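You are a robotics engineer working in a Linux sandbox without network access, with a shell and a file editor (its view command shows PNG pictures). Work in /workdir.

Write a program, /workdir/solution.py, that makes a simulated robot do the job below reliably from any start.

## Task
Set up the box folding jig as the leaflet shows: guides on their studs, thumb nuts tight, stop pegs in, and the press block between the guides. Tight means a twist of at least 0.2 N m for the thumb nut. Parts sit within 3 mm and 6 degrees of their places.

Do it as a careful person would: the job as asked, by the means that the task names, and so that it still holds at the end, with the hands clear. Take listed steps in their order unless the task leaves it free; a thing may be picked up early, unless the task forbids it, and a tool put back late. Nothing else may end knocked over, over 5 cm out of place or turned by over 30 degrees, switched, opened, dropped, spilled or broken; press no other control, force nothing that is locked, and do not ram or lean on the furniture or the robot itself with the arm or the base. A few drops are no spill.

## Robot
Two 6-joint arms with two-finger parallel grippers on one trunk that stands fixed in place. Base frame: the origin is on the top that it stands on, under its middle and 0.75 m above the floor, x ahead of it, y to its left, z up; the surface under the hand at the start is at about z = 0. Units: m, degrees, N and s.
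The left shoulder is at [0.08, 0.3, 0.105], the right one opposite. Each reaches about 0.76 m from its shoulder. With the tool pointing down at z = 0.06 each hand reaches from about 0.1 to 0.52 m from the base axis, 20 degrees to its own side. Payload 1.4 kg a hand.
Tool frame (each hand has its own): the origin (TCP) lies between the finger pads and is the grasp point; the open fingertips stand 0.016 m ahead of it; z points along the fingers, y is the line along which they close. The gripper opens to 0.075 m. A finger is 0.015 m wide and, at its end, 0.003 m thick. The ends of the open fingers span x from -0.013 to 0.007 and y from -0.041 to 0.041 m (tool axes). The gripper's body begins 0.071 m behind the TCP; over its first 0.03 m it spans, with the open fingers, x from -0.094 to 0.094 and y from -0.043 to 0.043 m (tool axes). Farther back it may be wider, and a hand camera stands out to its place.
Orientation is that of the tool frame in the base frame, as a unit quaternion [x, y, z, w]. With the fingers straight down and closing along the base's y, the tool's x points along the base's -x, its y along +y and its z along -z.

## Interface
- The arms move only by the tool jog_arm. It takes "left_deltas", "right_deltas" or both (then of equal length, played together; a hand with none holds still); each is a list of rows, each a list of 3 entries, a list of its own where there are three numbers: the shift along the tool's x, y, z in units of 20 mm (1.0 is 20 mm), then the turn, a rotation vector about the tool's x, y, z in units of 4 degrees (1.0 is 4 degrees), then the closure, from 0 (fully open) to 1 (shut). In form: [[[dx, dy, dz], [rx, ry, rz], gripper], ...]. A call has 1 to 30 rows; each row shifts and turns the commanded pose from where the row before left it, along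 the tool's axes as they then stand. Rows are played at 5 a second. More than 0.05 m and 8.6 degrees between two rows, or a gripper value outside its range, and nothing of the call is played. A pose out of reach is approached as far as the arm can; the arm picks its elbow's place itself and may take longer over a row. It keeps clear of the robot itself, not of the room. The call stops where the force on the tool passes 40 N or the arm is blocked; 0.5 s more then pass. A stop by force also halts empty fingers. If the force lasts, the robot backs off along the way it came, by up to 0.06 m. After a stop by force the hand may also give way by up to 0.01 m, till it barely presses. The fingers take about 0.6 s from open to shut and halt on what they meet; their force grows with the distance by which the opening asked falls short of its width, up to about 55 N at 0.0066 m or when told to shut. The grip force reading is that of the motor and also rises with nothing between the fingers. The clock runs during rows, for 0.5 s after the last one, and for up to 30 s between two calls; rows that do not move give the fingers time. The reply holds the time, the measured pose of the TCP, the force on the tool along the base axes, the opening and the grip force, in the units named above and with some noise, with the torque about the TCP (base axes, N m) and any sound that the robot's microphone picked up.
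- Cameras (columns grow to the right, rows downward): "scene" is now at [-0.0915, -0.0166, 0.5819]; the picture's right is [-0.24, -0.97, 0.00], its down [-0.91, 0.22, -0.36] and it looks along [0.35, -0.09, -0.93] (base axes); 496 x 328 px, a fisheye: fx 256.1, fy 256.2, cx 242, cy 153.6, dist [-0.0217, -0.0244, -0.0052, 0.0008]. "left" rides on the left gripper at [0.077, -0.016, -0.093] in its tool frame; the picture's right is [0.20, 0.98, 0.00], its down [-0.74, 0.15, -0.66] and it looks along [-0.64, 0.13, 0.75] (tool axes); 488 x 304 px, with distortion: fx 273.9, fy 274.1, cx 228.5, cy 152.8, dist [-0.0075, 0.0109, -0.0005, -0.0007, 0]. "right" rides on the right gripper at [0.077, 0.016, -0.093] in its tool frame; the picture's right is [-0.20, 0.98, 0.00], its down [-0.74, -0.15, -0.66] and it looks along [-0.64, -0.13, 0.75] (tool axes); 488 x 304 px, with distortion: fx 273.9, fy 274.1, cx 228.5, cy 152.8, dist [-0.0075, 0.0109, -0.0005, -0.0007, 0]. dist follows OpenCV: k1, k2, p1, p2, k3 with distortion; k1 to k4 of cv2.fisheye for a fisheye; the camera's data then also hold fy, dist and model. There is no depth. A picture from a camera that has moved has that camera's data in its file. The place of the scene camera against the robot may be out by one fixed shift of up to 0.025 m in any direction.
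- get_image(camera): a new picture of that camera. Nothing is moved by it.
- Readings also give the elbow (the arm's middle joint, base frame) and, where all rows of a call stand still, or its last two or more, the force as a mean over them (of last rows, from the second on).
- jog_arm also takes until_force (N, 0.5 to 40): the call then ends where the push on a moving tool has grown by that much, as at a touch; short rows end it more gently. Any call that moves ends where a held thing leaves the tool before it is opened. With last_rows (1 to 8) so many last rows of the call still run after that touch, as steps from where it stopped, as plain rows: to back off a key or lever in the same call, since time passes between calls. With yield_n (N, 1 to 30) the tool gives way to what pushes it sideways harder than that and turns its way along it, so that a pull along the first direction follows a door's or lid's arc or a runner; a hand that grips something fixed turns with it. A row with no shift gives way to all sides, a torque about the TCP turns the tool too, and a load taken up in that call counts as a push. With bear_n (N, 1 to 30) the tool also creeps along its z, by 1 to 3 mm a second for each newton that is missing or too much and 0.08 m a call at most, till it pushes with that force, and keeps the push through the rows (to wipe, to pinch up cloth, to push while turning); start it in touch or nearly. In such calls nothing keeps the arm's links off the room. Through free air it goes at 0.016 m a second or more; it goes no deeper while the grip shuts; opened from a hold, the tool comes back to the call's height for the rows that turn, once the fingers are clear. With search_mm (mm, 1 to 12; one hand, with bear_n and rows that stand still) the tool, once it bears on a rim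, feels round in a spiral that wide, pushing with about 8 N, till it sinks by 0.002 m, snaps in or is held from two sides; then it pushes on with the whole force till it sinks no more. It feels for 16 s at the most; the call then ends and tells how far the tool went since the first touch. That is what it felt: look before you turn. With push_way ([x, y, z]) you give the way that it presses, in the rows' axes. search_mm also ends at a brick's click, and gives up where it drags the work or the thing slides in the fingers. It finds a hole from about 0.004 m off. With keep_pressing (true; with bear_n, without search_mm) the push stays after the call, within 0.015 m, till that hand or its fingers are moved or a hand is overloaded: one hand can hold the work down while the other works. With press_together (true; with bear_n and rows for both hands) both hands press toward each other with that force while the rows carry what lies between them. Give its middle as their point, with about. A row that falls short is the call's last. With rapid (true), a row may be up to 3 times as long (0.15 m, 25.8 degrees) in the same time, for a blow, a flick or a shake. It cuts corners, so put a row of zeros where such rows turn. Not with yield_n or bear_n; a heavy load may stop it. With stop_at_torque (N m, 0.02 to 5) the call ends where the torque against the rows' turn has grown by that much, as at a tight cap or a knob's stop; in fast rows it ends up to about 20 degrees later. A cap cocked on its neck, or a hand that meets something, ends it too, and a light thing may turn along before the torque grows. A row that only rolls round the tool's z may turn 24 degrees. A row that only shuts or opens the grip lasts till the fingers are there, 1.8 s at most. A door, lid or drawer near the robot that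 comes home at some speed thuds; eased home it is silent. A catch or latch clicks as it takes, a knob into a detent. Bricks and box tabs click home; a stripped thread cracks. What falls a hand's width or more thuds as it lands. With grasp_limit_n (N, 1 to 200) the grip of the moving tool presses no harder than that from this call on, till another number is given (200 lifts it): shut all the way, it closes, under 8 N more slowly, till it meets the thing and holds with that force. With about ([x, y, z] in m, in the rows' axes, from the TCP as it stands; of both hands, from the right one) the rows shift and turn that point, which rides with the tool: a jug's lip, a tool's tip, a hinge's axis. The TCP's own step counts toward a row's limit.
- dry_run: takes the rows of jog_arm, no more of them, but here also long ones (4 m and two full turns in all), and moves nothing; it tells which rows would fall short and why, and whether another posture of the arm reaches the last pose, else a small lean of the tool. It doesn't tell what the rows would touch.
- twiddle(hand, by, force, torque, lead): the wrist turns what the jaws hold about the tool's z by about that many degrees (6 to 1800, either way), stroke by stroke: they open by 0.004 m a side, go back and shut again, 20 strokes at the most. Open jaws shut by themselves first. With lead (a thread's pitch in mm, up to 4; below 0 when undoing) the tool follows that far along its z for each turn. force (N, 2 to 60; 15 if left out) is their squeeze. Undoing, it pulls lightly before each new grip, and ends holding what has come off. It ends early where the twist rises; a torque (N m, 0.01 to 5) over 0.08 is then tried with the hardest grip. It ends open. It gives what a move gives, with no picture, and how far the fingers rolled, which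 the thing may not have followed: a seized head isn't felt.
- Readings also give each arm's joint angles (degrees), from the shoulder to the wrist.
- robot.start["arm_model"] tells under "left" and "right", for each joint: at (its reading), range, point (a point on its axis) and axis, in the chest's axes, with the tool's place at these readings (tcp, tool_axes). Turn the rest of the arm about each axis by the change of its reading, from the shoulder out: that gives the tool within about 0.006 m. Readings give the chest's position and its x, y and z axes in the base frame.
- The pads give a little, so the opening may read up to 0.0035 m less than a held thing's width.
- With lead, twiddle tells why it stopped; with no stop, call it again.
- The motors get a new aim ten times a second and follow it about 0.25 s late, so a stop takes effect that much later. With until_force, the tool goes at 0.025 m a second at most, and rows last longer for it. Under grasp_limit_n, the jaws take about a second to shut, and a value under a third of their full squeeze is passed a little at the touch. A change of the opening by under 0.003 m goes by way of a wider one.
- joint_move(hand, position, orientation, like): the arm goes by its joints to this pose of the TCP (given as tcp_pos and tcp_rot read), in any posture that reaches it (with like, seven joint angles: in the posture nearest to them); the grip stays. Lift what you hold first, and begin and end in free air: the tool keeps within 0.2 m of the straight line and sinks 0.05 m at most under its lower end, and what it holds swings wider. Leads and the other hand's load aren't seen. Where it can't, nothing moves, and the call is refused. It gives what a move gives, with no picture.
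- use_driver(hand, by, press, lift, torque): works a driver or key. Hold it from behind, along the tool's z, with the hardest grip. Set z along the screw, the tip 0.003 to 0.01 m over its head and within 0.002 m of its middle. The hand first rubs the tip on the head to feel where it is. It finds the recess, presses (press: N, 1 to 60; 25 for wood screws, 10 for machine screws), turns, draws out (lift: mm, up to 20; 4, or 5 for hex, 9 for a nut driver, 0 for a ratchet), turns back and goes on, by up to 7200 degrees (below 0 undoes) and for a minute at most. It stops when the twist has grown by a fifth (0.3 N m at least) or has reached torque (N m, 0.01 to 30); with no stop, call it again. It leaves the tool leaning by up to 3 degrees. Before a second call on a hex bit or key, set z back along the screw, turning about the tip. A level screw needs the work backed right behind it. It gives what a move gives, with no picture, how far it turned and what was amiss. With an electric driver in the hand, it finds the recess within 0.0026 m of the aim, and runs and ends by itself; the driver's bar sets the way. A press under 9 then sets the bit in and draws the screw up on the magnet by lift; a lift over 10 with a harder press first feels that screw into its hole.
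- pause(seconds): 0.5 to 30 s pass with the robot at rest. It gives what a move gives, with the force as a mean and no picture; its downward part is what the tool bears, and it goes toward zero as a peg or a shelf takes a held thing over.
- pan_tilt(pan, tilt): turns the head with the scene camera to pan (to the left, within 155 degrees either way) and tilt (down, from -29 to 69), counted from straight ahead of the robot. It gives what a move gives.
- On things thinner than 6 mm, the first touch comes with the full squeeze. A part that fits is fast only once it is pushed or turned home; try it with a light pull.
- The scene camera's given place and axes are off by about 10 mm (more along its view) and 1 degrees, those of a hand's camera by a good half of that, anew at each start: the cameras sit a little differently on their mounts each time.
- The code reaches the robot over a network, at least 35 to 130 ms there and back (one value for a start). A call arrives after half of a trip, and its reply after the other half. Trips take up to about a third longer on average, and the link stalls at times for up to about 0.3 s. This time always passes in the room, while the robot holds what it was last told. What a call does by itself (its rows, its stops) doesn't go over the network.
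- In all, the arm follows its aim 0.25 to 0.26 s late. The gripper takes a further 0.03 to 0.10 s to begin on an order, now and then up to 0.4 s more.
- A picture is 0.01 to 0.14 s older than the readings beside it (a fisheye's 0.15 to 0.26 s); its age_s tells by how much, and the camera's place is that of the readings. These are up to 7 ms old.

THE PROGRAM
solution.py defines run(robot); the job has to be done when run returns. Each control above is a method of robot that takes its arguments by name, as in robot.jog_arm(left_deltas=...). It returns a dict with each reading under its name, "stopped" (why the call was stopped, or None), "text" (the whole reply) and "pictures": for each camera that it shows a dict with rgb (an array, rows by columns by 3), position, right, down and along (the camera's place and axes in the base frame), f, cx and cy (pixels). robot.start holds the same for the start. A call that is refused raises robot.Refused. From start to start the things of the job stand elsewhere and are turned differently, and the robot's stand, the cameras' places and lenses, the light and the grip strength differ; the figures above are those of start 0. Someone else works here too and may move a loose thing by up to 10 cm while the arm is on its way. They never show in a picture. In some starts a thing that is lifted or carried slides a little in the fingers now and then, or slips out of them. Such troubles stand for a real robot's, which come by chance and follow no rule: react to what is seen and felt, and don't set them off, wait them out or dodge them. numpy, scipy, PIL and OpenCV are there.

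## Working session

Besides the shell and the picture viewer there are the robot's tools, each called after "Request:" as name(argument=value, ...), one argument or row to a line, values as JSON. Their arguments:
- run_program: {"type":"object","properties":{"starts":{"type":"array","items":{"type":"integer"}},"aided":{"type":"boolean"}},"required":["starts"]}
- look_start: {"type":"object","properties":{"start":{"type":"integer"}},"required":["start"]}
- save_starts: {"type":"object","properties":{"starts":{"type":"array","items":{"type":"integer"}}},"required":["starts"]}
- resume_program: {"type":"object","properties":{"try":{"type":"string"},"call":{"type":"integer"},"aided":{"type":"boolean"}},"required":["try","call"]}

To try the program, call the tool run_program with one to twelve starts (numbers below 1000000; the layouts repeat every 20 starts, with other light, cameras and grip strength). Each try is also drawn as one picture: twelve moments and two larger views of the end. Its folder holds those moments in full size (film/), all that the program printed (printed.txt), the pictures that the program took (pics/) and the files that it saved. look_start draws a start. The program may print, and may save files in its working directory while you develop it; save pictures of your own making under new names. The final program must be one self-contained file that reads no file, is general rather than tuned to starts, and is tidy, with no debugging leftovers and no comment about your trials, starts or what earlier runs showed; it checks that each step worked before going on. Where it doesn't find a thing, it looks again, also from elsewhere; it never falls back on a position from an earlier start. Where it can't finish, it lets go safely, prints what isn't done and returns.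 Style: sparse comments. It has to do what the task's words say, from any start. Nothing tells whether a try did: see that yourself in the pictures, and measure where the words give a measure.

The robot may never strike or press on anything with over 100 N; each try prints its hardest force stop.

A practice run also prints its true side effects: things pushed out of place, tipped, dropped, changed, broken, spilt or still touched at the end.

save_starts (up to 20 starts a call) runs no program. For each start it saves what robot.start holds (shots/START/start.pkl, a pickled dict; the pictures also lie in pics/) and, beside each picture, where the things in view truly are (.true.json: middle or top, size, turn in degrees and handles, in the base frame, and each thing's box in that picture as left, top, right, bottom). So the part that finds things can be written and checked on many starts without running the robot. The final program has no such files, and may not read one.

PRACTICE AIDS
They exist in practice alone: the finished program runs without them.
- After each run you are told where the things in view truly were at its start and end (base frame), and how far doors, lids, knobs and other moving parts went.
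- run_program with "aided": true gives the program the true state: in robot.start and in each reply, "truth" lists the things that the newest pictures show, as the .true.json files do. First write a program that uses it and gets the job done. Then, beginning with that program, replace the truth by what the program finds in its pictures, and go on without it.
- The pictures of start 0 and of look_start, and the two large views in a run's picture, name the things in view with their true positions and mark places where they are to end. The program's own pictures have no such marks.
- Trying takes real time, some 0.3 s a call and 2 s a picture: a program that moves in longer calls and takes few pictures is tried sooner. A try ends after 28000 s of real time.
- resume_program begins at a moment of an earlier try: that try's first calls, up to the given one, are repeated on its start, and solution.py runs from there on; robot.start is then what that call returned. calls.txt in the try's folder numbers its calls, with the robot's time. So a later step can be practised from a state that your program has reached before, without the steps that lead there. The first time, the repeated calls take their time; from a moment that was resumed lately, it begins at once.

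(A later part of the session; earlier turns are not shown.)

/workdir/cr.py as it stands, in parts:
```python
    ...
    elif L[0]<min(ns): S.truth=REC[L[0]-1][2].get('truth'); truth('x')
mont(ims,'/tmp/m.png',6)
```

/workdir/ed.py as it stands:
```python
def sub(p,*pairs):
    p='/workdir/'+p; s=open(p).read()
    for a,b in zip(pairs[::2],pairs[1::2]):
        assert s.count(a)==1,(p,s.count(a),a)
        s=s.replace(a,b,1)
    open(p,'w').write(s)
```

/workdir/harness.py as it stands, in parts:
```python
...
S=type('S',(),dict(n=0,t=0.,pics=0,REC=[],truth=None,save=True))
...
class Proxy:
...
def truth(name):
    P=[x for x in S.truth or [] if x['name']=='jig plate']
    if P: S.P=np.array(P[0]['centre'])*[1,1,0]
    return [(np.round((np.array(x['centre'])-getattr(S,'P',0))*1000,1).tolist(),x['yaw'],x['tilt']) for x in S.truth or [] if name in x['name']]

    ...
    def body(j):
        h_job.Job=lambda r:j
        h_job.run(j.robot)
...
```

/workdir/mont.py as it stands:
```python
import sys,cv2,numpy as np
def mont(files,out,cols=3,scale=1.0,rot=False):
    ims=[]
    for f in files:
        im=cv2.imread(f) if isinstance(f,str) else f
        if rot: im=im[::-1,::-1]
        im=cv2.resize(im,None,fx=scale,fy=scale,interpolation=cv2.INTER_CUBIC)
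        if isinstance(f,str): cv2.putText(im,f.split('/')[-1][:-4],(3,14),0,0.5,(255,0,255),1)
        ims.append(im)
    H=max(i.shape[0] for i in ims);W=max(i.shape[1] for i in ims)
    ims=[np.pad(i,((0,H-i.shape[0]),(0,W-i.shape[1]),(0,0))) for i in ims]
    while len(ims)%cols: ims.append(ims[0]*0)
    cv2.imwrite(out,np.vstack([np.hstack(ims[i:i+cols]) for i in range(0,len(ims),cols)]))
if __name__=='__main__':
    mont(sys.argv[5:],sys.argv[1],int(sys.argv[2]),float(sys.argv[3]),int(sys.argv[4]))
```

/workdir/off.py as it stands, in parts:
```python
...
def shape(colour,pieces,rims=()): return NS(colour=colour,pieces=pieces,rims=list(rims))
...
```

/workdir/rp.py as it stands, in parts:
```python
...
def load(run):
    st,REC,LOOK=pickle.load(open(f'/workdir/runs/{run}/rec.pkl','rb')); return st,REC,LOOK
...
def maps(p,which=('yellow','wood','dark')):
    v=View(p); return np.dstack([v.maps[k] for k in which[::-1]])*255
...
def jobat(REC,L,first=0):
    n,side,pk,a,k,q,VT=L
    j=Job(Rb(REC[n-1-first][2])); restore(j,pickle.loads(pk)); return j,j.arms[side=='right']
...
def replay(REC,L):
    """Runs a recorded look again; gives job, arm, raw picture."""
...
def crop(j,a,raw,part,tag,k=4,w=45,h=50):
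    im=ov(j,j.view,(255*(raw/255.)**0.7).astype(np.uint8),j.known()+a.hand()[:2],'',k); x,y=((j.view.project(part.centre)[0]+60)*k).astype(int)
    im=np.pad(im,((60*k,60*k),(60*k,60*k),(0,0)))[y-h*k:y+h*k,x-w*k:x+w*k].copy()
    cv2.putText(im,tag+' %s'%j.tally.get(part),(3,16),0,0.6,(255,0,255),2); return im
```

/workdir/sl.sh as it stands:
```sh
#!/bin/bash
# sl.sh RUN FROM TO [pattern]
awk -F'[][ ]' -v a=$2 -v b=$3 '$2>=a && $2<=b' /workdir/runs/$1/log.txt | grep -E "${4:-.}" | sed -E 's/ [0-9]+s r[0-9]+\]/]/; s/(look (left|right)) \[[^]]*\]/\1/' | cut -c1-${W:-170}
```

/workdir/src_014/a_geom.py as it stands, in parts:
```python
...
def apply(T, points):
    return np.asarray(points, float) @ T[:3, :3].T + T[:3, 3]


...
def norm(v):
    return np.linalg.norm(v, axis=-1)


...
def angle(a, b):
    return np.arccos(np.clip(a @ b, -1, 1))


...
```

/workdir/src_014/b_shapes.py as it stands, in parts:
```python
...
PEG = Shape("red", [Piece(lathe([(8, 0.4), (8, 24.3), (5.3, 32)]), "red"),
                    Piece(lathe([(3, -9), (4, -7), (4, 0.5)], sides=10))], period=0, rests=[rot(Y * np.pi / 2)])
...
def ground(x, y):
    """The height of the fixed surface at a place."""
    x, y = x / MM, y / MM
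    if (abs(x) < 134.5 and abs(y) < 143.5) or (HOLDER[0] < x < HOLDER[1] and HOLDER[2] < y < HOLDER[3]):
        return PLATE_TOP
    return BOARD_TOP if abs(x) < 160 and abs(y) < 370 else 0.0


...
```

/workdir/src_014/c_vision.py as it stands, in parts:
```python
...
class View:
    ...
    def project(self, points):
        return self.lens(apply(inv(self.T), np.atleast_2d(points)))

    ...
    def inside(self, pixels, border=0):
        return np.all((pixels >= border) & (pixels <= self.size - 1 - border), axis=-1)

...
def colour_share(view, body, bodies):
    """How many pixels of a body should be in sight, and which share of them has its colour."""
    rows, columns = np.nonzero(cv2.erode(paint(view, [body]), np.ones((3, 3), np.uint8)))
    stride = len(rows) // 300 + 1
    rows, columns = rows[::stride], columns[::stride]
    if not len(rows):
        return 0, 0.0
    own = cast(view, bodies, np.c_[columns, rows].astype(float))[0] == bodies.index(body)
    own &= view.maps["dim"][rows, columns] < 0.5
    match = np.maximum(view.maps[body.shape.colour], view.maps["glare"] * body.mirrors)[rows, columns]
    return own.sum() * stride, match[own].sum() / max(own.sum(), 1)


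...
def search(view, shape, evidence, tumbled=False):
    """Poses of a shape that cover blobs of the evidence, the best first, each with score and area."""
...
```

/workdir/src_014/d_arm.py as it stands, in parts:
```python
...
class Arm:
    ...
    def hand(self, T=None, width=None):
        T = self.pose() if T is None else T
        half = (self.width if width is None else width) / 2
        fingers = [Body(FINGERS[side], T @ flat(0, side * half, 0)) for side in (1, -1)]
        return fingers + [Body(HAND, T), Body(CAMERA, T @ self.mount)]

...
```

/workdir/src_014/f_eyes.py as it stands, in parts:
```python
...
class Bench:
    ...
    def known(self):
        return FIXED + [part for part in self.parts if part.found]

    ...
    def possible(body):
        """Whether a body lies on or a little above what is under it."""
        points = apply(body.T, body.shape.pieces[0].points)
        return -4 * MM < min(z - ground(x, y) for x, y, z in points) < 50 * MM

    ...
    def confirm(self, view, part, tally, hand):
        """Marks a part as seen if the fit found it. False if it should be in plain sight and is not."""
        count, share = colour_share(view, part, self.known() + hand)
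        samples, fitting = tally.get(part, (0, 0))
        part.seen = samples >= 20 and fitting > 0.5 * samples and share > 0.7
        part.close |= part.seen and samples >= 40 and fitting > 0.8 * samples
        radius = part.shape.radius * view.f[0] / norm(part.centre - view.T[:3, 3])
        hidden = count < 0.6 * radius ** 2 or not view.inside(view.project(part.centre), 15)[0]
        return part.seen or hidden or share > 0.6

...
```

```bash
cd /workdir && export OMP_NUM_THREADS=1 OPENBLAS_NUM_THREADS=1 && cat > a_.py <<'E'
from rp import *
ims=[]
for run,ns in (('12',[304]),('16',[260]),('19',[238]),('5',[230]),('6',[363,370])):
    st,REC,LOOK=load('014_start'+run)
    for L in LOOK:
        if L[0] in ns:
            j,a,raw=replay(REC,L); p=a.held; v=j.view; k=3
            print(run,L[0],colour_share(v,p,j.known()+a.hand()[:2]),p.mirrors,j.tally[p],(p.centre*1000).round(0))
            x,y=((v.project(p.centre)[0]+60)*k).astype(int)
            def cut(im): return np.pad(cv2.resize(np.ascontiguousarray(im),None,fx=k,fy=k,interpolation=cv2.INTER_CUBIC),((60*k,60*k),(60*k,60*k),(0,0)))[y-42*k:y+42*k,x-42*k:x+42*k]
            m=(np.dstack([v.maps['dim'],v.maps['glare'],v.maps[p.shape.colour]])*255).astype(np.uint8)
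            px=v.project(apply(p.T,[0,0.007,0.0165]))[0].astype(int); print('   rgb',v.rgb[px[1],px[0]],raw[px[1],px[0]])
            ims.append(np.vstack([crop(j,a,raw,p,run+' '+str(L[0]),3,42,42),cut(raw[:,:,::-1]),cut(m)]))
mont(ims,'/tmp/m.png',6)
E
python a_.py
```

```text
12 304 (np.int64(32), np.float64(0.012648927979171276)) True [np.int64(81), np.int64(75)] [-117.    1.   65.]
   rgb [37.75 27.87  4.13] [38 28  4]
16 260 (np.int64(24), np.float64(0.09591224044561386)) True [np.int64(73), np.int64(66)] [-115.   -1.   52.]
   rgb [44.78 32.12  7.42] [44 32  7]
19 238 (np.int64(225), np.float64(0.00012858879752457143)) True [np.int64(79), np.int64(75)] [-118.    2.   62.]
   rgb [32.53 22.19  3.41] [31 19  0]
5 230 (np.int64(21), np.float64(0.6982266108194987)) True [np.int64(75), np.int64(67)] [-113.   -1.   52.]
   rgb [42.54 30.8   5.33] [43 30  4]
6 363 (np.int64(1374), np.float64(0.9978649689120497)) False [np.int64(34), np.int64(22)] [-97. 105.  41.]
   rgb [55.13 49.21 50.51] [58 52 52]
6 370 (np.int64(1362), np.float64(0.9977056024358136)) False [np.int64(34), np.int64(16)] [-97. 103.  44.]
   rgb [50.61 43.41 45.22] [52 43 45]
```

View /tmp/m.png

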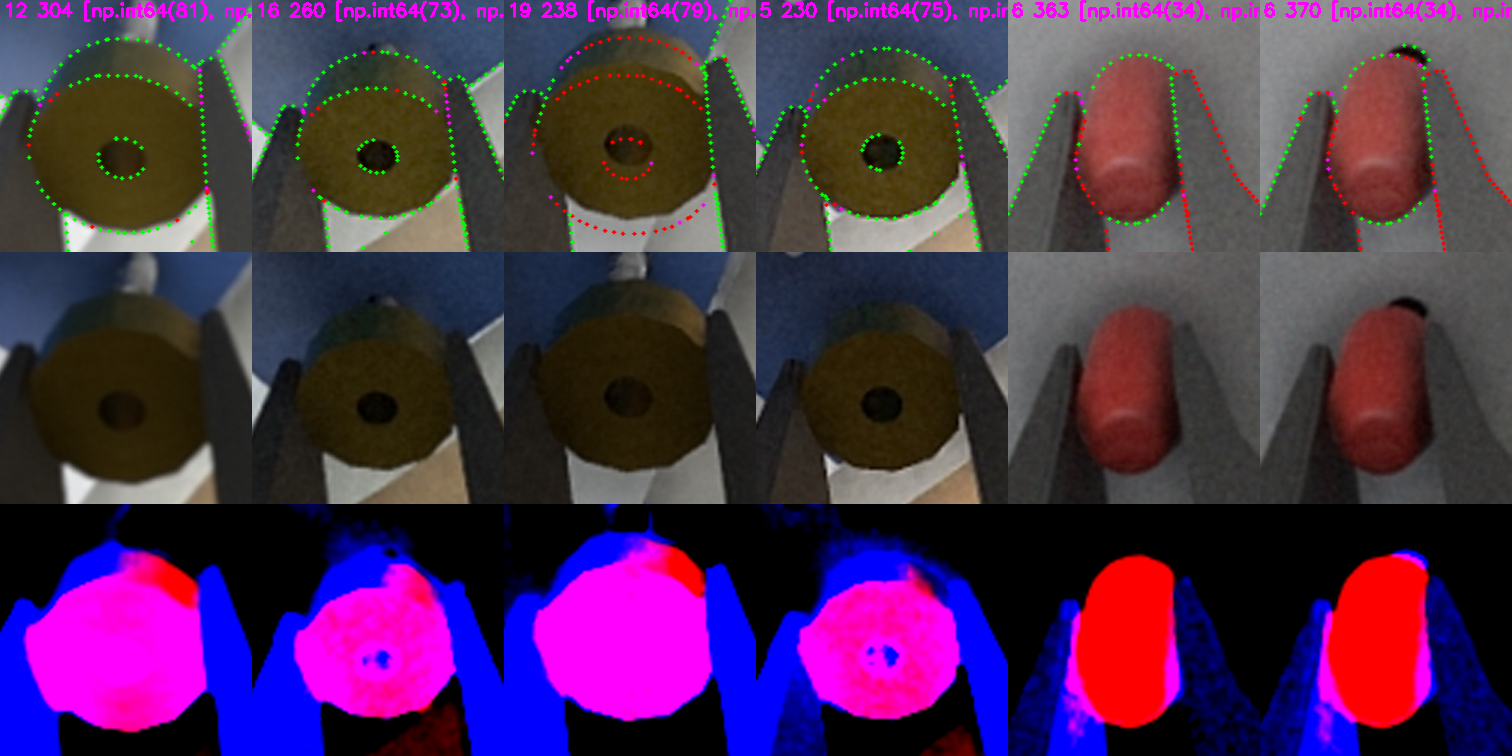

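```bash
cd /workdir && export OMP_NUM_THREADS=1 OPENBLAS_NUM_THREADS=1 && python - <<'E'
from ed import sub
sub('src/c_vision.py','''    own &= view.maps["dim"][rows, columns] < 0.5
    match = np.maximum(view.maps[body.shape.colour], view.maps["glare"] * body.mirrors)[rows, columns]
''','''    match = np.maximum(view.maps[body.shape.colour], view.maps["glare"] * body.mirrors)[rows, columns]
    own &= (view.maps["dim"][rows, columns] < 0.5) | (match > 0.5)
''')
sub('src/f_eyes.py','''        part.seen = samples >= 20 and fitting > 0.5 * samples and share > 0.7
''','''        needed = 0.35 if part.shape is PEG and share > 0.95 else 0.5
        part.seen = samples >= 20 and fitting > needed * samples and share > 0.7
''',
'''        points = apply(body.T, body.shape.pieces[0].points)
        return -4 * MM < min(z - ground(x, y) for x, y, z in points) < 50 * MM''','''        points = apply(body.T, body.shape.pieces[0].points if body.shape is PEG else body.shape.points)
        return -3 * MM < min(z - ground(x, y) for x, y, z in points) < 50 * MM''')
E
cat > st.py <<'E'
import re,sys,glob,numpy as np
np.set_printoptions(suppress=True,precision=2,linewidth=200)
def vec(s): return np.array(re.search(r'\[([^\]]*)\]',s).group(1).split(),float)
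R={}; trims=[]; rounds=[]; at=[]
for r in sorted(glob.glob('runs/%s_*'%sys.argv[1])):
    L=[l.split('] ',1)[1].strip() for l in open(r+'/log.txt') if l.startswith('[') and '] ' in l]; m=None; t=[]; rd=[]
    for l in L:
        if l.startswith('trim'): t.append(np.linalg.norm(vec(l)))
        if l.startswith('MISS'): m=vec(l); trims.append(t+[np.linalg.norm(m)]); t=[]
        if l.startswith('sunk'):
            n=l[5:l.index('[')].strip(); z=vec(l)[2]; e={'thumb nut':7,'stop peg':9,'press block':46 if z>25 else 6}.get(n,21)
            R.setdefault(n+str(e),[]).append((np.linalg.norm(m),z<e-3.5,z-e))
        if l.startswith('round'): rd.append(vec(l))
        elif rd: rounds.append(rd); rd=[]
        if l.startswith('at part'): at.append(vec(l))
for n,v in R.items():
    v=np.array(v); print(n,len(v),'ok %.2f'%v[:,1].mean(),'miss pct',np.percentile(v[:,0],[50,90,100]),'failed at',v[v[:,1]==0][:,[0,2]].round(1).tolist()[:12])
print('trims>2:',[np.round(t,1).tolist() for t in trims if len(t)>3][:30],len(trims))
print('rounds',np.bincount([len(r) for r in rounds]),'at part',len(at),np.std(at,0))
E
python st.py 014
```

```text
blue guide21 24 ok 1.00 miss pct [0.51 0.76 1.01] failed at []
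yellow guide21 27 ok 0.89 miss pct [0.56 1.31 2.43] failed at [[2.4, -1.9], [2.0, -1.9], [0.5, -3.1]]
thumb nut7 60 ok 0.80 miss pct [0.45 0.98 4.01] failed at [[0.7, -1.2], [4.0, -1.3], [0.3, -1.5], [0.6, -1.1], [0.2, 1.0], [0.4, 2.6], [0.3, -3.3], [0.6, 1.9], [0.5, -2.6], [0.3, -2.2], [1.0, -0.8], [1.6, 0.5]]
stop peg9 37 ok 0.65 miss pct [0.48 0.84 1.73] failed at [[0.3, -0.2], [0.6, -2.4], [0.6, -1.6], [0.6, -2.3], [0.6, -2.1], [0.4, -1.0], [0.5, -2.2], [0.3, -2.4], [0.2, -3.2], [1.7, -3.0], [0.5, -1.4], [0.5, -2.2]]
press block46 12 ok 1.00 miss pct [1.42 2.02 2.25] failed at []
press block6 12 ok 1.00 miss pct [0.55 0.77 1.18] failed at []
trims>2: [[1.1, 0.8, 0.7, 0.6], [1.1, 1.7, 1.1, 0.8], [1.5, 1.7, 2.2, 0.1], [2.0, 2.4, 2.1, 2.2, 0.3, 0.7], [0.9, 0.6, 0.9, 4.0], [1.2, 0.6, 0.3, 0.3], [3.4, 0.8, 1.0, 0.3], [3.4, 1.1, 3.8, 0.5], [1.7, 0.8, 0.5, 0.5], [0.8, 1.2, 0.4, 0.4], [2.5, 1.4, 1.1, 1.7, 0.9, 0.6, 0.6], [1.5, 2.5, 0.8, 0.6], [0.9, 1.2, 0.4, 0.4], [2.8, 0.2, 1.1, 0.4, 0.4], [1.5, 0.6, 0.3, 0.3], [1.1, 1.0, 0.3, 0.3], [1.5, 0.6, 1.2, 0.5], [2.9, 2.1, 0.1, 0.6], [1.8, 0.6, 0.6, 0.6], [3.0, 2.1, 1.7, 0.9, 1.2, 0.5, 0.5], [2.8, 1.1, 0.3, 1.0, 0.3, 0.3], [3.2, 1.7, 1.0, 0.7], [1.8, 1.2, 0.3, 0.3], [2.1, 2.2, 0.8, 0.9, 1.3, 0.6, 0.8], [1.7, 2.4, 0.7, 2.4], [0.9, 2.5, 1.6, 1.0], [1.5, 0.9, 1.2, 1.0], [1.5, 1.0, 1.1, 0.7], [1.4, 2.1, 0.9, 1.3], [2.1, 1.4, 0.5, 0.1]] 172
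rounds [  0 419 177  11   2   0   0   1] at part 224 [1.09 1.05 2.12 0.45 0.42 1.71]
```

```bash
cd /workdir && for r in runs/014_*; do echo "$(basename $r): $(grep -E 'sunk|SNAP' $r/log.txt | sed -E 's/.*SNAP.*/|/; s/.*sunk ([a-z]+) ([a-z])[a-z]* \[ *([-0-9.]+) +([-0-9.]+) +([-0-9.]+).*/\2\5/' | tr '\n' ' ')"; done; ./sl.sh 014_start10 225 330 "hover|MISS|sunk|TROUB|put|plan|seat"
```

```text
014_start1: g10.36 | g12.4 | g12.14 | g14.33 | n5.79 n-0.12 | n5.69 n-0.73 | n0.86 | n0.81 | p-0.34 | p4.07 | b34.19 b0.43 | 
014_start10: g11.87 | g8.99 | g12.24 | g15.06 | n5.53 n5.94 n-0.9 | n3.02 n8.02 n9.63 n3.72 n8.9 n4.44 n4.84 | n0.22 | n0.18 | p8.79 p0.43 | p0.02 | b33.26 b-0.18 | 
014_start11: g11.77 | g10.65 | g10.47 | g13.25 | n-0.43 | n-0.51 | n-0.01 | n-0.06 | p-0.23 | p3.34 | b34.84 b0.5 | 
014_start12: g13.64 | g9.02 | g12.7 | g19.08 g11.81 | n-1.22 | n6.23 n3.21 | n-0.33 | n0.95 | p6.6 p0.89 | p7.42 p2.6 | b39.83 b0.16 | 
014_start16: g11.59 | g14.56 | g19.07 g12.78 | g17.91 g14.21 | n-0.62 | n-0.77 | n-0.12 | n7.47 n0.57 | p6.71 p6.9 p7.96 p-0.47 | p2.59 | b38.92 b0.94 | 
014_start17: g11.88 | g13.99 | g12.57 | g12.84 | n-0.63 | n-0.38 | n0.53 | n-7.44 | p-0.44 | p0.83 | b31.05 b-0. | 
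014_start18: g11.59 | g10.9 | g11.22 | g14.87 | n-0.38 | n-0.72 | n0.12 | n0.23 | p6.82 p4.65 | p0.41 | b36.26 b-0.04 | 
014_start19: g9.27 | g13.49 | g11.33 | g15.45 | n3.29 | n-0.13 | n0.09 | n-0.65 | p1.85 | p6.58 p1.6 | b28.91 b0.57 | 
014_start3: g11.19 | g13.57 | g12.21 | g13.44 | n-0.26 | n0.81 | n1.26 | n-1.07 | p-0.17 | p5.81 p1.72 | b30.78 b-1.14 | | 
014_start5: g12.23 | g13.38 | g12.59 | g14.33 | n-0.44 | n-0.77 | n-0.2 | n0.27 | p0.34 | p1.94 | b32.43 b-0.15 | 
014_start6: g10.91 | g9.89 | g12.61 | g15.03 | n1.27 | n-0.96 | n-0.2 | n-0.14 | p6.01 p0.02 | p1.44 | b35.41 b-0.06 | 
014_start9: g9.72 | g12.56 | g11.71 | g12.49 | n1.95 | n-0.93 | n-1.51 | n-0.01 | p4.84 | p7.64 p6.82 p7.73 p4.42 | b35.76 b0.16 | 
[239] TROUBLE the thumb nut does not sit in the fingers as it should
[242] seat [-1.22  1.01  3.42  0.09  0.15  0.09] [ 5.6 -2.   3.1]
[243] seat [-1.06  1.25  1.01  0.08 -0.05 -0.03] [ 1.4  0.  11.7]
[244] plan far thumb nut 1.074 left far thumb nut [114.5   0.   34. ] 0.6694
[247] plan far thumb nut 1.19 left far thumb nut [114.5   0.   34. ] 0.6694
[258] hover [ 1.39 -0.77 10.35  0.84 -0.3  -0.17] miss [-1.05  0.51] grip [ 0.65 -0.11  0.95  0.11 -1.46 -0.03]
[259] MISS [0.24 0.18]
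[260] sunk thumb nut [-0.97 -0.01  5.53  1.35  0.55 -0.18] [-1.5  0.8  0.8]
[264] hover [ 0.31  0.88 14.95  1.69  0.42 -0.16] miss [ 0.46 -1.47] grip [ 0.59 -0.03  1.01  0.05 -1.47  0.03]
[267] MISS [ 0.63 -0.06]
[268] sunk thumb nut [-2.68  0.79  5.94  1.83  1.9  -0.31] [-7.4  4.7  1.8]
[272] hover [ 0.89 -1.05 10.5   0.22 -1.07 -0.17] miss [-0.41 -0.52] grip [ 0.5  -0.09  1.08  0.15 -1.6  -0.  ]
[272] MISS [-0.41 -0.52]
[273] sunk thumb nut [-0.41 -0.12 -0.9   0.97  0.18 -0.11] [-5.   2.7  0.6]
[275] put far thumb nut True [ 0.42  0.3  -0.36  0.36 -0.76 -2.45]
[275] plan left thumb nut 3.55 left left thumb nut [  0.  123.5  34. ] 2.678
[287] hover [ 0.19 -0.75  9.62  0.32  0.43 -0.32] miss [0.4  0.82] grip [ 0.45  0.19 -0.92  0.04  0.02  0.03]
[289] MISS [0.28 0.35]
[290] sunk thumb nut [-0.61 -0.65  3.02  0.56  1.15 -0.59] [-3.9 -1.3  6.4]
[291] seat [ 0.97  0.81  5.03 -1.01  0.62  0.45] [1.6 1.2 8.9]
[292] seat [ 0.91 -0.65  4.74 -1.03  0.73  0.3 ] [ 2.6  3.2 11.7]
[295] hover [ 0.3  -0.    9.05 -1.09  2.    0.49] miss [0.16 0.06] grip [ 0.43  0.19 -0.91  0.06  0.04 -0.03]
[295] MISS [0.16 0.06]
[296] sunk thumb nut [ 0.01 -0.29  8.02 -1.8   2.72  0.62] [-4.4  0.1  7.7]
[299] hover [ 1.93  1.48 11.33  0.22  0.1   0.37] miss [-0.89 -2.66] grip [ 0.53  0.18 -0.98  0.04  0.14  0.02]
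[301] hover [ 0.99 -1.14 16.93 -1.37  1.25  0.99] miss [1.08 0.07] grip [ 0.63  0.15 -0.99  0.05  0.36  0.04]
[302] MISS [-0.33 -0.15]
[303] sunk thumb nut [ 1.28 -1.33  9.63 -2.46  3.26  1.43] [-4.2 -0.2  8.6]
[306] hover [ 0.4   1.   10.68  0.18 -0.02  0.38] miss [1.2  0.13] grip [ 0.51  0.17 -0.91  0.08  0.3  -0.  ]
[307] MISS [-0.09  0.32]
[308] sunk thumb nut [ 0.53  1.01  3.72 -0.2   0.94  0.55] [-3.3 -0.6  4.9]
[311] hover [ 0.19 -0.56 11.8  -0.48  2.05  0.86] miss [-0.44  0.46] grip [ 0.47  0.15 -1.06  0.08 -0.28  0.01]
[311] MISS [-0.44  0.46]
[312] sunk thumb nut [ 0.3  -0.86  8.9  -1.32  3.67  1.1 ] [-3.5  1.5  8.5]
[315] hover [ 0.88 -0.11 10.38 -0.41 -0.16 -0.14] miss [ 0.96 -0.5 ] grip [ 0.46  0.17 -0.79  0.04  0.36  0.01]
[316] MISS [-0.35 -0.32]
[317] sunk thumb nut [ 0.87 -0.44  4.44 -0.87  1.01  0.05] [-2.7 -0.4  7.2]
[320] hover [-0.5   0.28 10.88  0.09  1.5  -0.19] miss [1.01 1.07] grip [ 0.58  0.11 -1.12  0.08 -0.19 -0.01]
[322] MISS [-0.07 -0.25]
[323] sunk thumb nut [ 0.09  1.29  4.84  0.23  1.67 -0.19] [-3.8 -0.4  6.9]
[324] TROUBLE the thumb nut did not go into its place
[326] seat [ 0.25 -0.37 20.5  -1.6  -0.    0.8 ] [-2.6  2.6 13.8]
[327] seat [ 0.34 -0.67 20.09 -1.6  -0.    0.8 ] [-1.   5.  17.7]
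[328] plan left thumb nut 0.05674 left left thumb nut [  0.  123.5  34. ] 0
```

```bash
cd /workdir && W=200 ./sl.sh 014_start3 395 430 "look|put|surv|SNAP|plan"; echo; W=160 ./sl.sh 014_start17 290 361 "look|put|surv|SNAP|plan|TROU|width|at part"; for r in 1 5 6 11; do grep -E "twist|nut (True|False)" runs/014_start$r/log.txt | grep -B3 -A1 -E "twist.* 0\.(4[89]|[5-9])[0-9]* *\] " | sed -E 's/ [0-9]+s r[0-9]+\]/]/' | cut -c1-110 | head -12; done
```

```text
[398]   look left board 51/76 holder 9/9 block 175/212 nut 56/58 peg 24/27
[398] plan press block 4.8 right press block [ 0.  0. 20.] 1.19
[402]   look right board 17/44 block 136/146
[404]   look right board 18/24 block 182/207
[407]   look right board 0/36 block 182/202 nut 27/28
[410]   look right board 0/38 block 183/200 nut 28/29
[414]   look right board 0/25 yellow 51/53 yellow 51/61 block 153/189
[420]   look right board 0/29 blue 44/46 yellow 46/47 yellow 52/61 block 125/148 nut 23/23
[420] put press block True [ 0.77 -0.51 -0.92 -0.06  0.27  0.16]
[421]   look right board 0/28 blue 44/46 yellow 45/45 yellow 57/61 block 125/148 nut 22/23
[421] put press block True [ 0.12 -0.17 -0.36 -0.05  0.24  0.15]
[421] SNAP press block
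[423] survey [('stop p', [96.0, -105.0])]
[423] plan far right stop peg 0.2759 right far right stop peg [  96. -105.   20.] 0.07438
[426]   look right mat 0/14 board 0/86 blue 69/72 block 72/80 peg 40/40
[426] SNAP far right stop peg
[428] survey []

[290]   look right mat 94/94 board 0/50 blue 72/73 yellow 21/23 block 63/98 nut 2/11?
[290] plan press block 0.5623 left press block [ 0.  0. 20.] 0.2975
[294]   look left board 66/88 holder 10/12 yellow 4/6? block 68/121 nut 4/25? peg 3/14?
[294] plan press block 0.777 left press block [ 0.  0. 20.] 0.07438
[297]   look left board 37/58 block 72/121
[300]   look left board 23/59 yellow 0/10? nut 1/22?
[300] at part [-1.45  0.74  0.08  0.5   0.34 -0.21] False
[301] width 0 rose 0.02487
[302] TROUBLE the press block was not lifted
[303] plan press block 0.8441 left press block [ 0.  0. 20.] 0.6694
[306]   look left board 49/67 block 144/154 peg 14/14?
[306] plan press block 2.346 right press block [ 0.  0. 20.] 1.19
[310]   look right board 12/66 block 140/150 peg 20/20
[313]   look right board 10/51 block 174/202 peg 42/42
[313] at part [-0.87  0.94  1.12 -0.2  -0.21  0.61] True
[314] width 0.0328 rose 0.01775
[315] TROUBLE stopped in row 9 (right hand): the held thing left the tool; the commanded pose is now the measured one
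[319]   look right mat 93/93 board 0/77 blue 77/77 nut 1/8? peg 33/33 LOST press block
[321] survey [('press ', [93.0, -214.0])]
[321] plan press block 2.031 right press block [ 0.  0. 20.] 1.19
[324]   look right board 28/111 peg 35/35 LOST press block
[326] survey [('press ', [92.0, -214.0])]
[326] plan press block 2.002 right press block [ 0.  0. 20.] 1.19
[329]   look right board 29/113 peg 35/35 LOST press block
[331] survey [('press ', [93.0, -214.0])]
[331] plan press block 1.992 right press block [ 0.  0. 20.] 1.19
[334]   look right board 29/114 peg 35/35 LOST press block
[336] survey [('press ', [92.0, -214.0])]
[336] plan press block 1.981 right press block [ 0.  0. 20.] 1.19
[339]   look right board 30/80 block 128/137 peg 35/35
[339] plan press block 1.925 right press block [ 0.  0. 20.] 1.19
[342]   look right board 17/68 block 138/148
[345]   look right board 12/53 block 176/207 peg 47/47
[345] at part [ 1.02 -0.11  1.64 -0.02 -0.27 -0.3 ] True
[346] width 0.0329 rose 0.02
[348]   look right board 0/39 block 176/201
[351]   look right board 0/39 yellow 25/25 yellow 21/21 block 183/202
[355]   look right board 0/28 yellow 57/62 yellow 48/48 block 163/197
[358]   look right board 0/31 blue 43/45 yellow 55/59 yellow 43/43 block 135/143 nut 6/29?
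[358] put press block True [-0.18 -0.98 -0.39 -0.06 -0.01 -0.05]
[359]   look right board 0/31 blue 42/44 yellow 54/59 yellow 44/44 block 136/142
[359] put press block True [-0.18 -1.04 -0.31 -0.04  0.07 -0.07]
[359] SNAP press block
[361] survey []
[172] twist 6 [ 3.8 -0.5  1.3] [-0.23  0.03  0.07] 0.0246
[173] twist 7 [ 4.5 -3.4  1.6] [-0.19  0.13  0.08] 0.0246
[174] twist 8 [ 5.4 -2.8  3.4] [-0.05  0.24  0.07] 0.0246
[175] twist 9 [ 2.8 -0.4  0.9] [-0.11  0.14  0.09] 0.0246
[176] twist 10 [ 1.5 -0.4 -0.4] [-0.13  0.21  0.07] 0.0246
[177] twist 11 [-1.4  2.2 -0.1] [-0.12  0.22  0.13] 0.0246
[178] twist 12 [-0.1  1.1 -0.2] [-0.13  0.19  0.07] 0.0246
[180] nut True 28.19 28 ([114.0, 0.0, 36.0], 166.0, 0)
[185] twist 1 [ 3.1 -1.4  0.9] [-0.19  0.04  0.25] 0.0242
[186] twist 2 [ 3.1 -2.5  2.9] [-0.27  0.07  0.29] 0.0242
[187] twist 3 [ 2.3 -1.6  2.2] [-0.18  0.01  0.34] 0.0242
[188] twist 4 [ 3.6 -2.9  2.7] [-0.02 -0.04  0.38] 0.0242
[144] twist 1 [-0.5 -0.7 -2.1] [-0.02 -0.13  0.35] 0.0248
[145] twist 2 [-0.6 -0.3 -2.3] [-0.06 -0.07  0.4 ] 0.0248
[146] twist 3 [ 0.3  0.2 -0.8] [-0.11 -0.06  0.46] 0.0248
[147] twist 4 [-0.3 -1.3 -2. ] [-0.07  0.    0.54] 0.0248
[149] nut True 28.33 28 ([114.0, 0.0, 36.0], -71.0, 0)
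--
[197] nut True 28.24 28.12 ([0.0, 123.0, 36.0], 172.0, 0)
[201] twist 1 [ 0.5 -1.   0.4] [-0.03 -0.04  0.37] 0.0244
[202] twist 2 [ 0.4 -1.2  0. ] [-0.08 -0.03  0.39] 0.0244
[203] twist 3 [ 1.  -1.5 -0.2] [0.04 0.03 0.49] 0.0241
[205] nut True 27.83 28 ([0.0, 123.0, 36.0], 131.0, 0)
--
[156] twist 1 [-0.2  0.   1.2] [-0.18 -0.05  0.27] 0.0249
[157] twist 2 [ 2.1 -1.6 -1.4] [-0.13 -0.02  0.4 ] 0.0249
[158] twist 3 [ 4.2 -3.   3.8] [-0.05  0.03  0.39] 0.0249
[159] twist 4 [ 3.3 -3.9  4.6] [-0.07 -0.04  0.5 ] 0.0249
[161] nut True 27.72 28 ([114.0, 0.0, 36.0], -53.0, 0)
--
[219] twist 1 [-0.4 -1.3 -0.2] [-0.14 -0.02  0.27] 0.0247
[220] twist 2 [ 0.2 -1.8 -1. ] [-0.01  0.01  0.36] 0.0247
[221] twist 3 [ 0.8 -1.8 -0.1] [-0.02  0.    0.42] 0.0247
[222] twist 4 [ 1.1 -1.4  0.1] [ 0.05 -0.03  0.49] 0.0247
[224] nut True 28.23 28 ([0.0, 124.0, 36.0], 102.0, 0)
--
[146] twist 3 [ 1.3 -1.6  0.3] [-0.02 -0.06  0.3 ] 0.0246
[147] twist 4 [ 0.4 -2.   0.4] [-0.01  0.04  0.42] 0.0246
[148] twist 5 [ 2.  -2.7 -0.2] [0.09 0.04 0.43] 0.0246
[149] twist 6 [ 0.6 -1.9 -0.6] [0.06 0.   0.49] 0.0246
[151] nut True 28.4 28 ([114.0, 0.0, 36.0], 132.0, 0)
--
[206] twist 2 [ 0.8  0.  -0.3] [-0.1  -0.05  0.31] 0.024
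[207] twist 3 [ 1.  -1.3 -0.4] [-0.13 -0.03  0.37] 0.024
[208] twist 4 [ 0.5 -0.9 -0.8] [-0.04 -0.01  0.45] 0.024
[209] twist 5 [ 0.1 -1.6 -0.4] [-0.06  0.01  0.51] 0.024
[211] nut True 28.1 28 ([0.0, 123.0, 36.0], 37.0, 0)
--
```

```bash
cd /workdir && export OMP_NUM_THREADS=1 OPENBLAS_NUM_THREADS=1 && python - <<'E'
from rp import *
st,REC,LOOK=load('014_start17')
for L in LOOK:
    if L[0] in (290,294,297,306,319,324,339):
        S.truth=REC[L[0]-1][2].get('truth'); S.P=np.array([.315,.105,0]); j,a,raw=replay(REC,L); b=j.parts[4]
        print(L[0],truth('block'),(b.centre*1000).round(0),b.found,b.seen,b.close,round(np.degrees(angle(b.T[:3,2],Z))),j.tally.get(b))
mont(['runs/014_start17/v%04d.jpg'%n for n in (290,294,297,319,324,339)],'/tmp/m.png',2)
E
```

```text
290 [([79.0, -178.0, 62.0], -87.0, 20)] [  69. -159.   59.] True True False 6 [np.int64(98), np.int64(63)]
294 [([79.0, -178.0, 62.0], -87.0, 20)] [  73. -165.   48.] True True False 8 [np.int64(121), np.int64(68)]
297 [([79.0, -178.0, 62.0], -87.0, 20)] [  83. -161.   49.] True True True 6 [np.int64(121), np.int64(72)]
306 [([92.0, -204.0, 47.0], -91.0, 5)] [  92. -206.   48.] True True True 6 [np.int64(154), np.int64(144)]
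319 [([91.0, -211.0, 47.0], -91.0, 5)] [ 50. -68. 107.] False False True 3 None
324 [([91.0, -211.0, 47.0], -91.0, 5)] [  93. -214.   41.] False False False 0 None
339 [([91.0, -211.0, 47.0], -91.0, 5)] [  90. -211.   48.] True True True 5 [np.int64(137), np.int64(128)]
```

View /tmp/m.png

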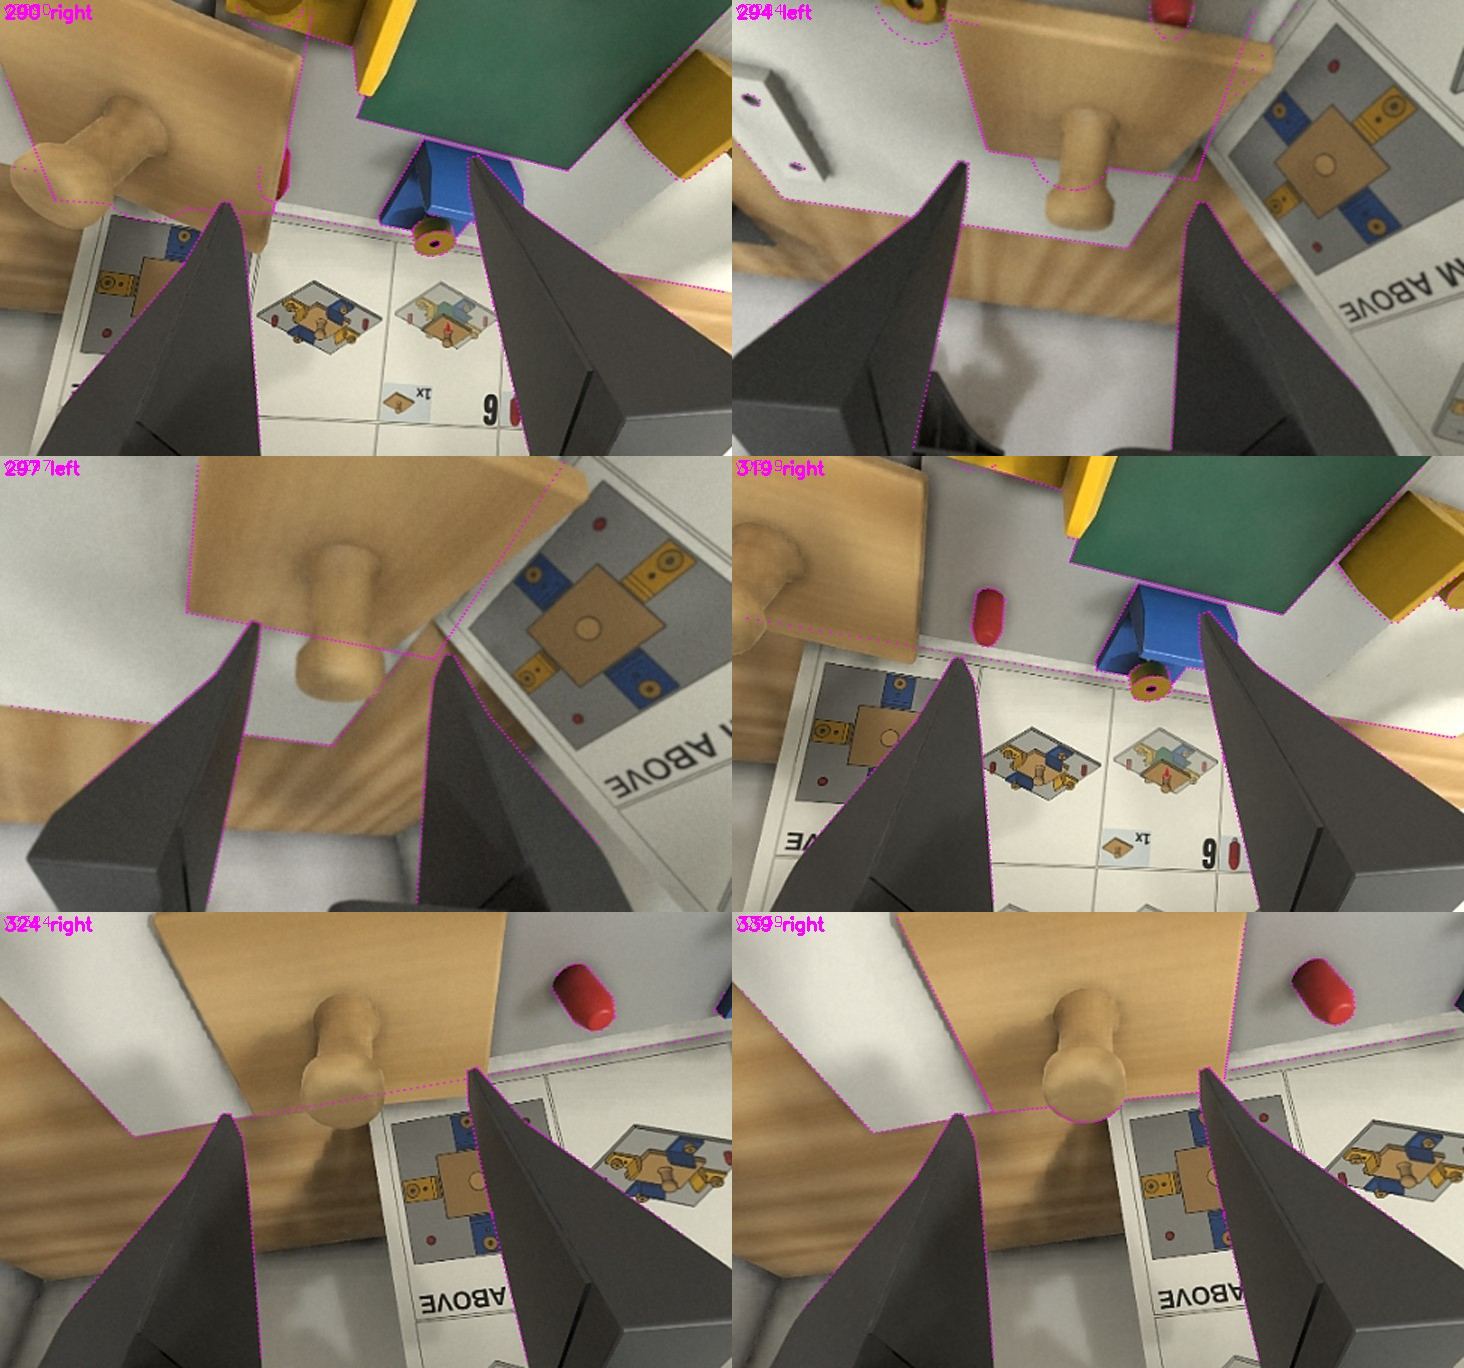

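```bash
cd /workdir && export OMP_NUM_THREADS=1 OPENBLAS_NUM_THREADS=1 && cat > lean.py <<'E'
"""Collects looks with a sought part, from aided runs, with the truth."""
from rp import *
import glob
out=[]
for r in sorted(glob.glob('runs/01[2-9]_*/rec.pkl')):
    run=r.split('/')[1]; st,REC,LOOK=load(run)
    if 'truth' not in st: continue
    P=np.array([x for x in st['truth'] if x['name']=='jig plate'][0]['centre'])*[1,1,0]
    for L in LOOK:
        s=L[4].get('sought'); o=REC[L[0]-1][2]
        if s is None: continue
        j,a=jobat(REC,L); p=j.parts[s]; key=p.name if 'guide' in p.name else p.name.split()[-1]
        T=[dict(c=np.array(x['centre'])-P,tilt=x['tilt'],yaw=x['yaw']) for x in o.get('truth',[]) if key in x['name']]
        odd=any(t['tilt']>2 for t in T)
        if T and (odd or not p.found or len(out)%7==0 or L[0]%9==0): out.append((run,{L[0]-1:REC[L[0]-1]},L,T,odd))
pickle.dump(out,open('/tmp/lean.pkl','wb')); print(len(out),sum(o[4] for o in out))
E
python lean.py; cat > lt.py <<'E'
from rp import *
C=pickle.load(open('/tmp/lean.pkl','rb')); sel=sys.argv[1]; part=int(sys.argv[2]) if len(sys.argv)>2 else None
good=bad=lost=0; t0=time.time()
for i,(run,REC,L,T,odd) in enumerate(C):
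    j,a=jobat(REC,L); p=j.parts[L[4]['sought']]
    if not any(s in p.name for s in sel.split(',')) or (part is not None and i%2!=part): continue
    j,a,raw=replay(REC,L); p=j.parts[L[4]['sought']]
    t=min(T,key=lambda t:norm(t['c']-p.centre)); e=norm(t['c']-p.centre)*1000; tl=np.degrees(angle(p.T[:3,2],Z))
    vis=[x for x in T if j.view.inside(j.view.project(x['c']),10)[0] and not any(q is not p and q.found and norm(q.centre-x['c'])<0.01 for q in j.parts)]
    if not vis: continue
    ok=p.found and p.seen and e<4.5 and abs(tl-t['tilt'])<6
    good+=ok; lost+=not(p.found and p.seen); bad+=bool(p.found and p.seen and not ok)
    if not ok: print(run,L[0],p.name,'LOST' if not p.found else 'seen' if p.seen else 'unseen','err %.0f tilt %.0f/%.0f'%(e,tl,t['tilt']),[int(v) for v in j.tally.get(p,())],(t['c']*1000).round(),flush=True)
print('good',good,'bad',bad,'lost',lost,'%.0fs'%(time.time()-t0))
E
(timeout 560 python lt.py block,guide > /tmp/f1.txt 2>&1 & timeout 560 python lt.py nut,peg > /tmp/f2.txt 2>&1; wait); cat /tmp/f1.txt /tmp/f2.txt
```

```text
260 138
012_start10 321 press block LOST err 160 tilt 4/19 [] [  82. -180.   62.]
014_start17 290 press block seen err 22 tilt 6/20 [98, 63] [  79. -178.   62.]
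014_start17 294 press block seen err 21 tilt 8/20 [121, 68] [  79. -178.   62.]
014_start17 297 press block seen err 22 tilt 6/20 [121, 72] [  79. -178.   62.]
014_start17 324 press block LOST err 7 tilt 0/5 [] [  91. -211.   47.]
014_start17 329 press block LOST err 7 tilt 0/5 [] [  91. -211.   47.]
014_start17 334 press block LOST err 7 tilt 0/5 [] [  91. -211.   47.]
014_start3 363 press block LOST err 165 tilt 3/21 [] [  73. -168.   63.]
good 90 bad 3 lost 5 46s
012_start10 209 stop peg LOST err 70 tilt 90/0 [56, 0] [-115. -293.   32.]
012_start16 201 thumb nut unseen err 0 tilt 90/90 [] [ -16. -173.   21.]
012_start16 485 stop peg seen err 11 tilt 103/180 [37, 31] [  92. -106.   41.]
012_start16 488 stop peg seen err 11 tilt 0/180 [47, 26] [  92. -106.   41.]
012_start17 365 stop peg unseen err 12 tilt 90/100 [] [148. 122.  24.]
012_start9 154 thumb nut seen err 6 tilt 166/0 [51, 35] [31. 25. 28.]
014_start10 213 thumb nut seen err 2 tilt 14/47 [48, 28] [  29. -129.   31.]
014_start10 223 thumb nut LOST err 3 tilt 14/42 [] [  47. -123.   31.]
014_start10 387 thumb nut unseen err 0 tilt 0/0 [] [  -6. -205.   16.]
014_start17 223 thumb nut seen err 5 tilt 1/180 [61, 46] [  -3. -249.   16.]
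014_start17 235 thumb nut seen err 6 tilt 6/180 [64, 37] [   0. -123.   36.]
014_start17 237 thumb nut seen err 3 tilt 2/180 [59, 47] [   0. -123.   36.]
014_start3 154 thumb nut unseen err 6 tilt 90/0 [] [ 36. -67.  28.]
014_start9 259 thumb nut unseen err 1 tilt 0/0 [] [ -24. -311.   16.]
014_start9 322 stop peg seen err 11 tilt 0/0 [31, 31] [ -28. -210.   29.]
good 127 bad 8 lost 7 64s
```

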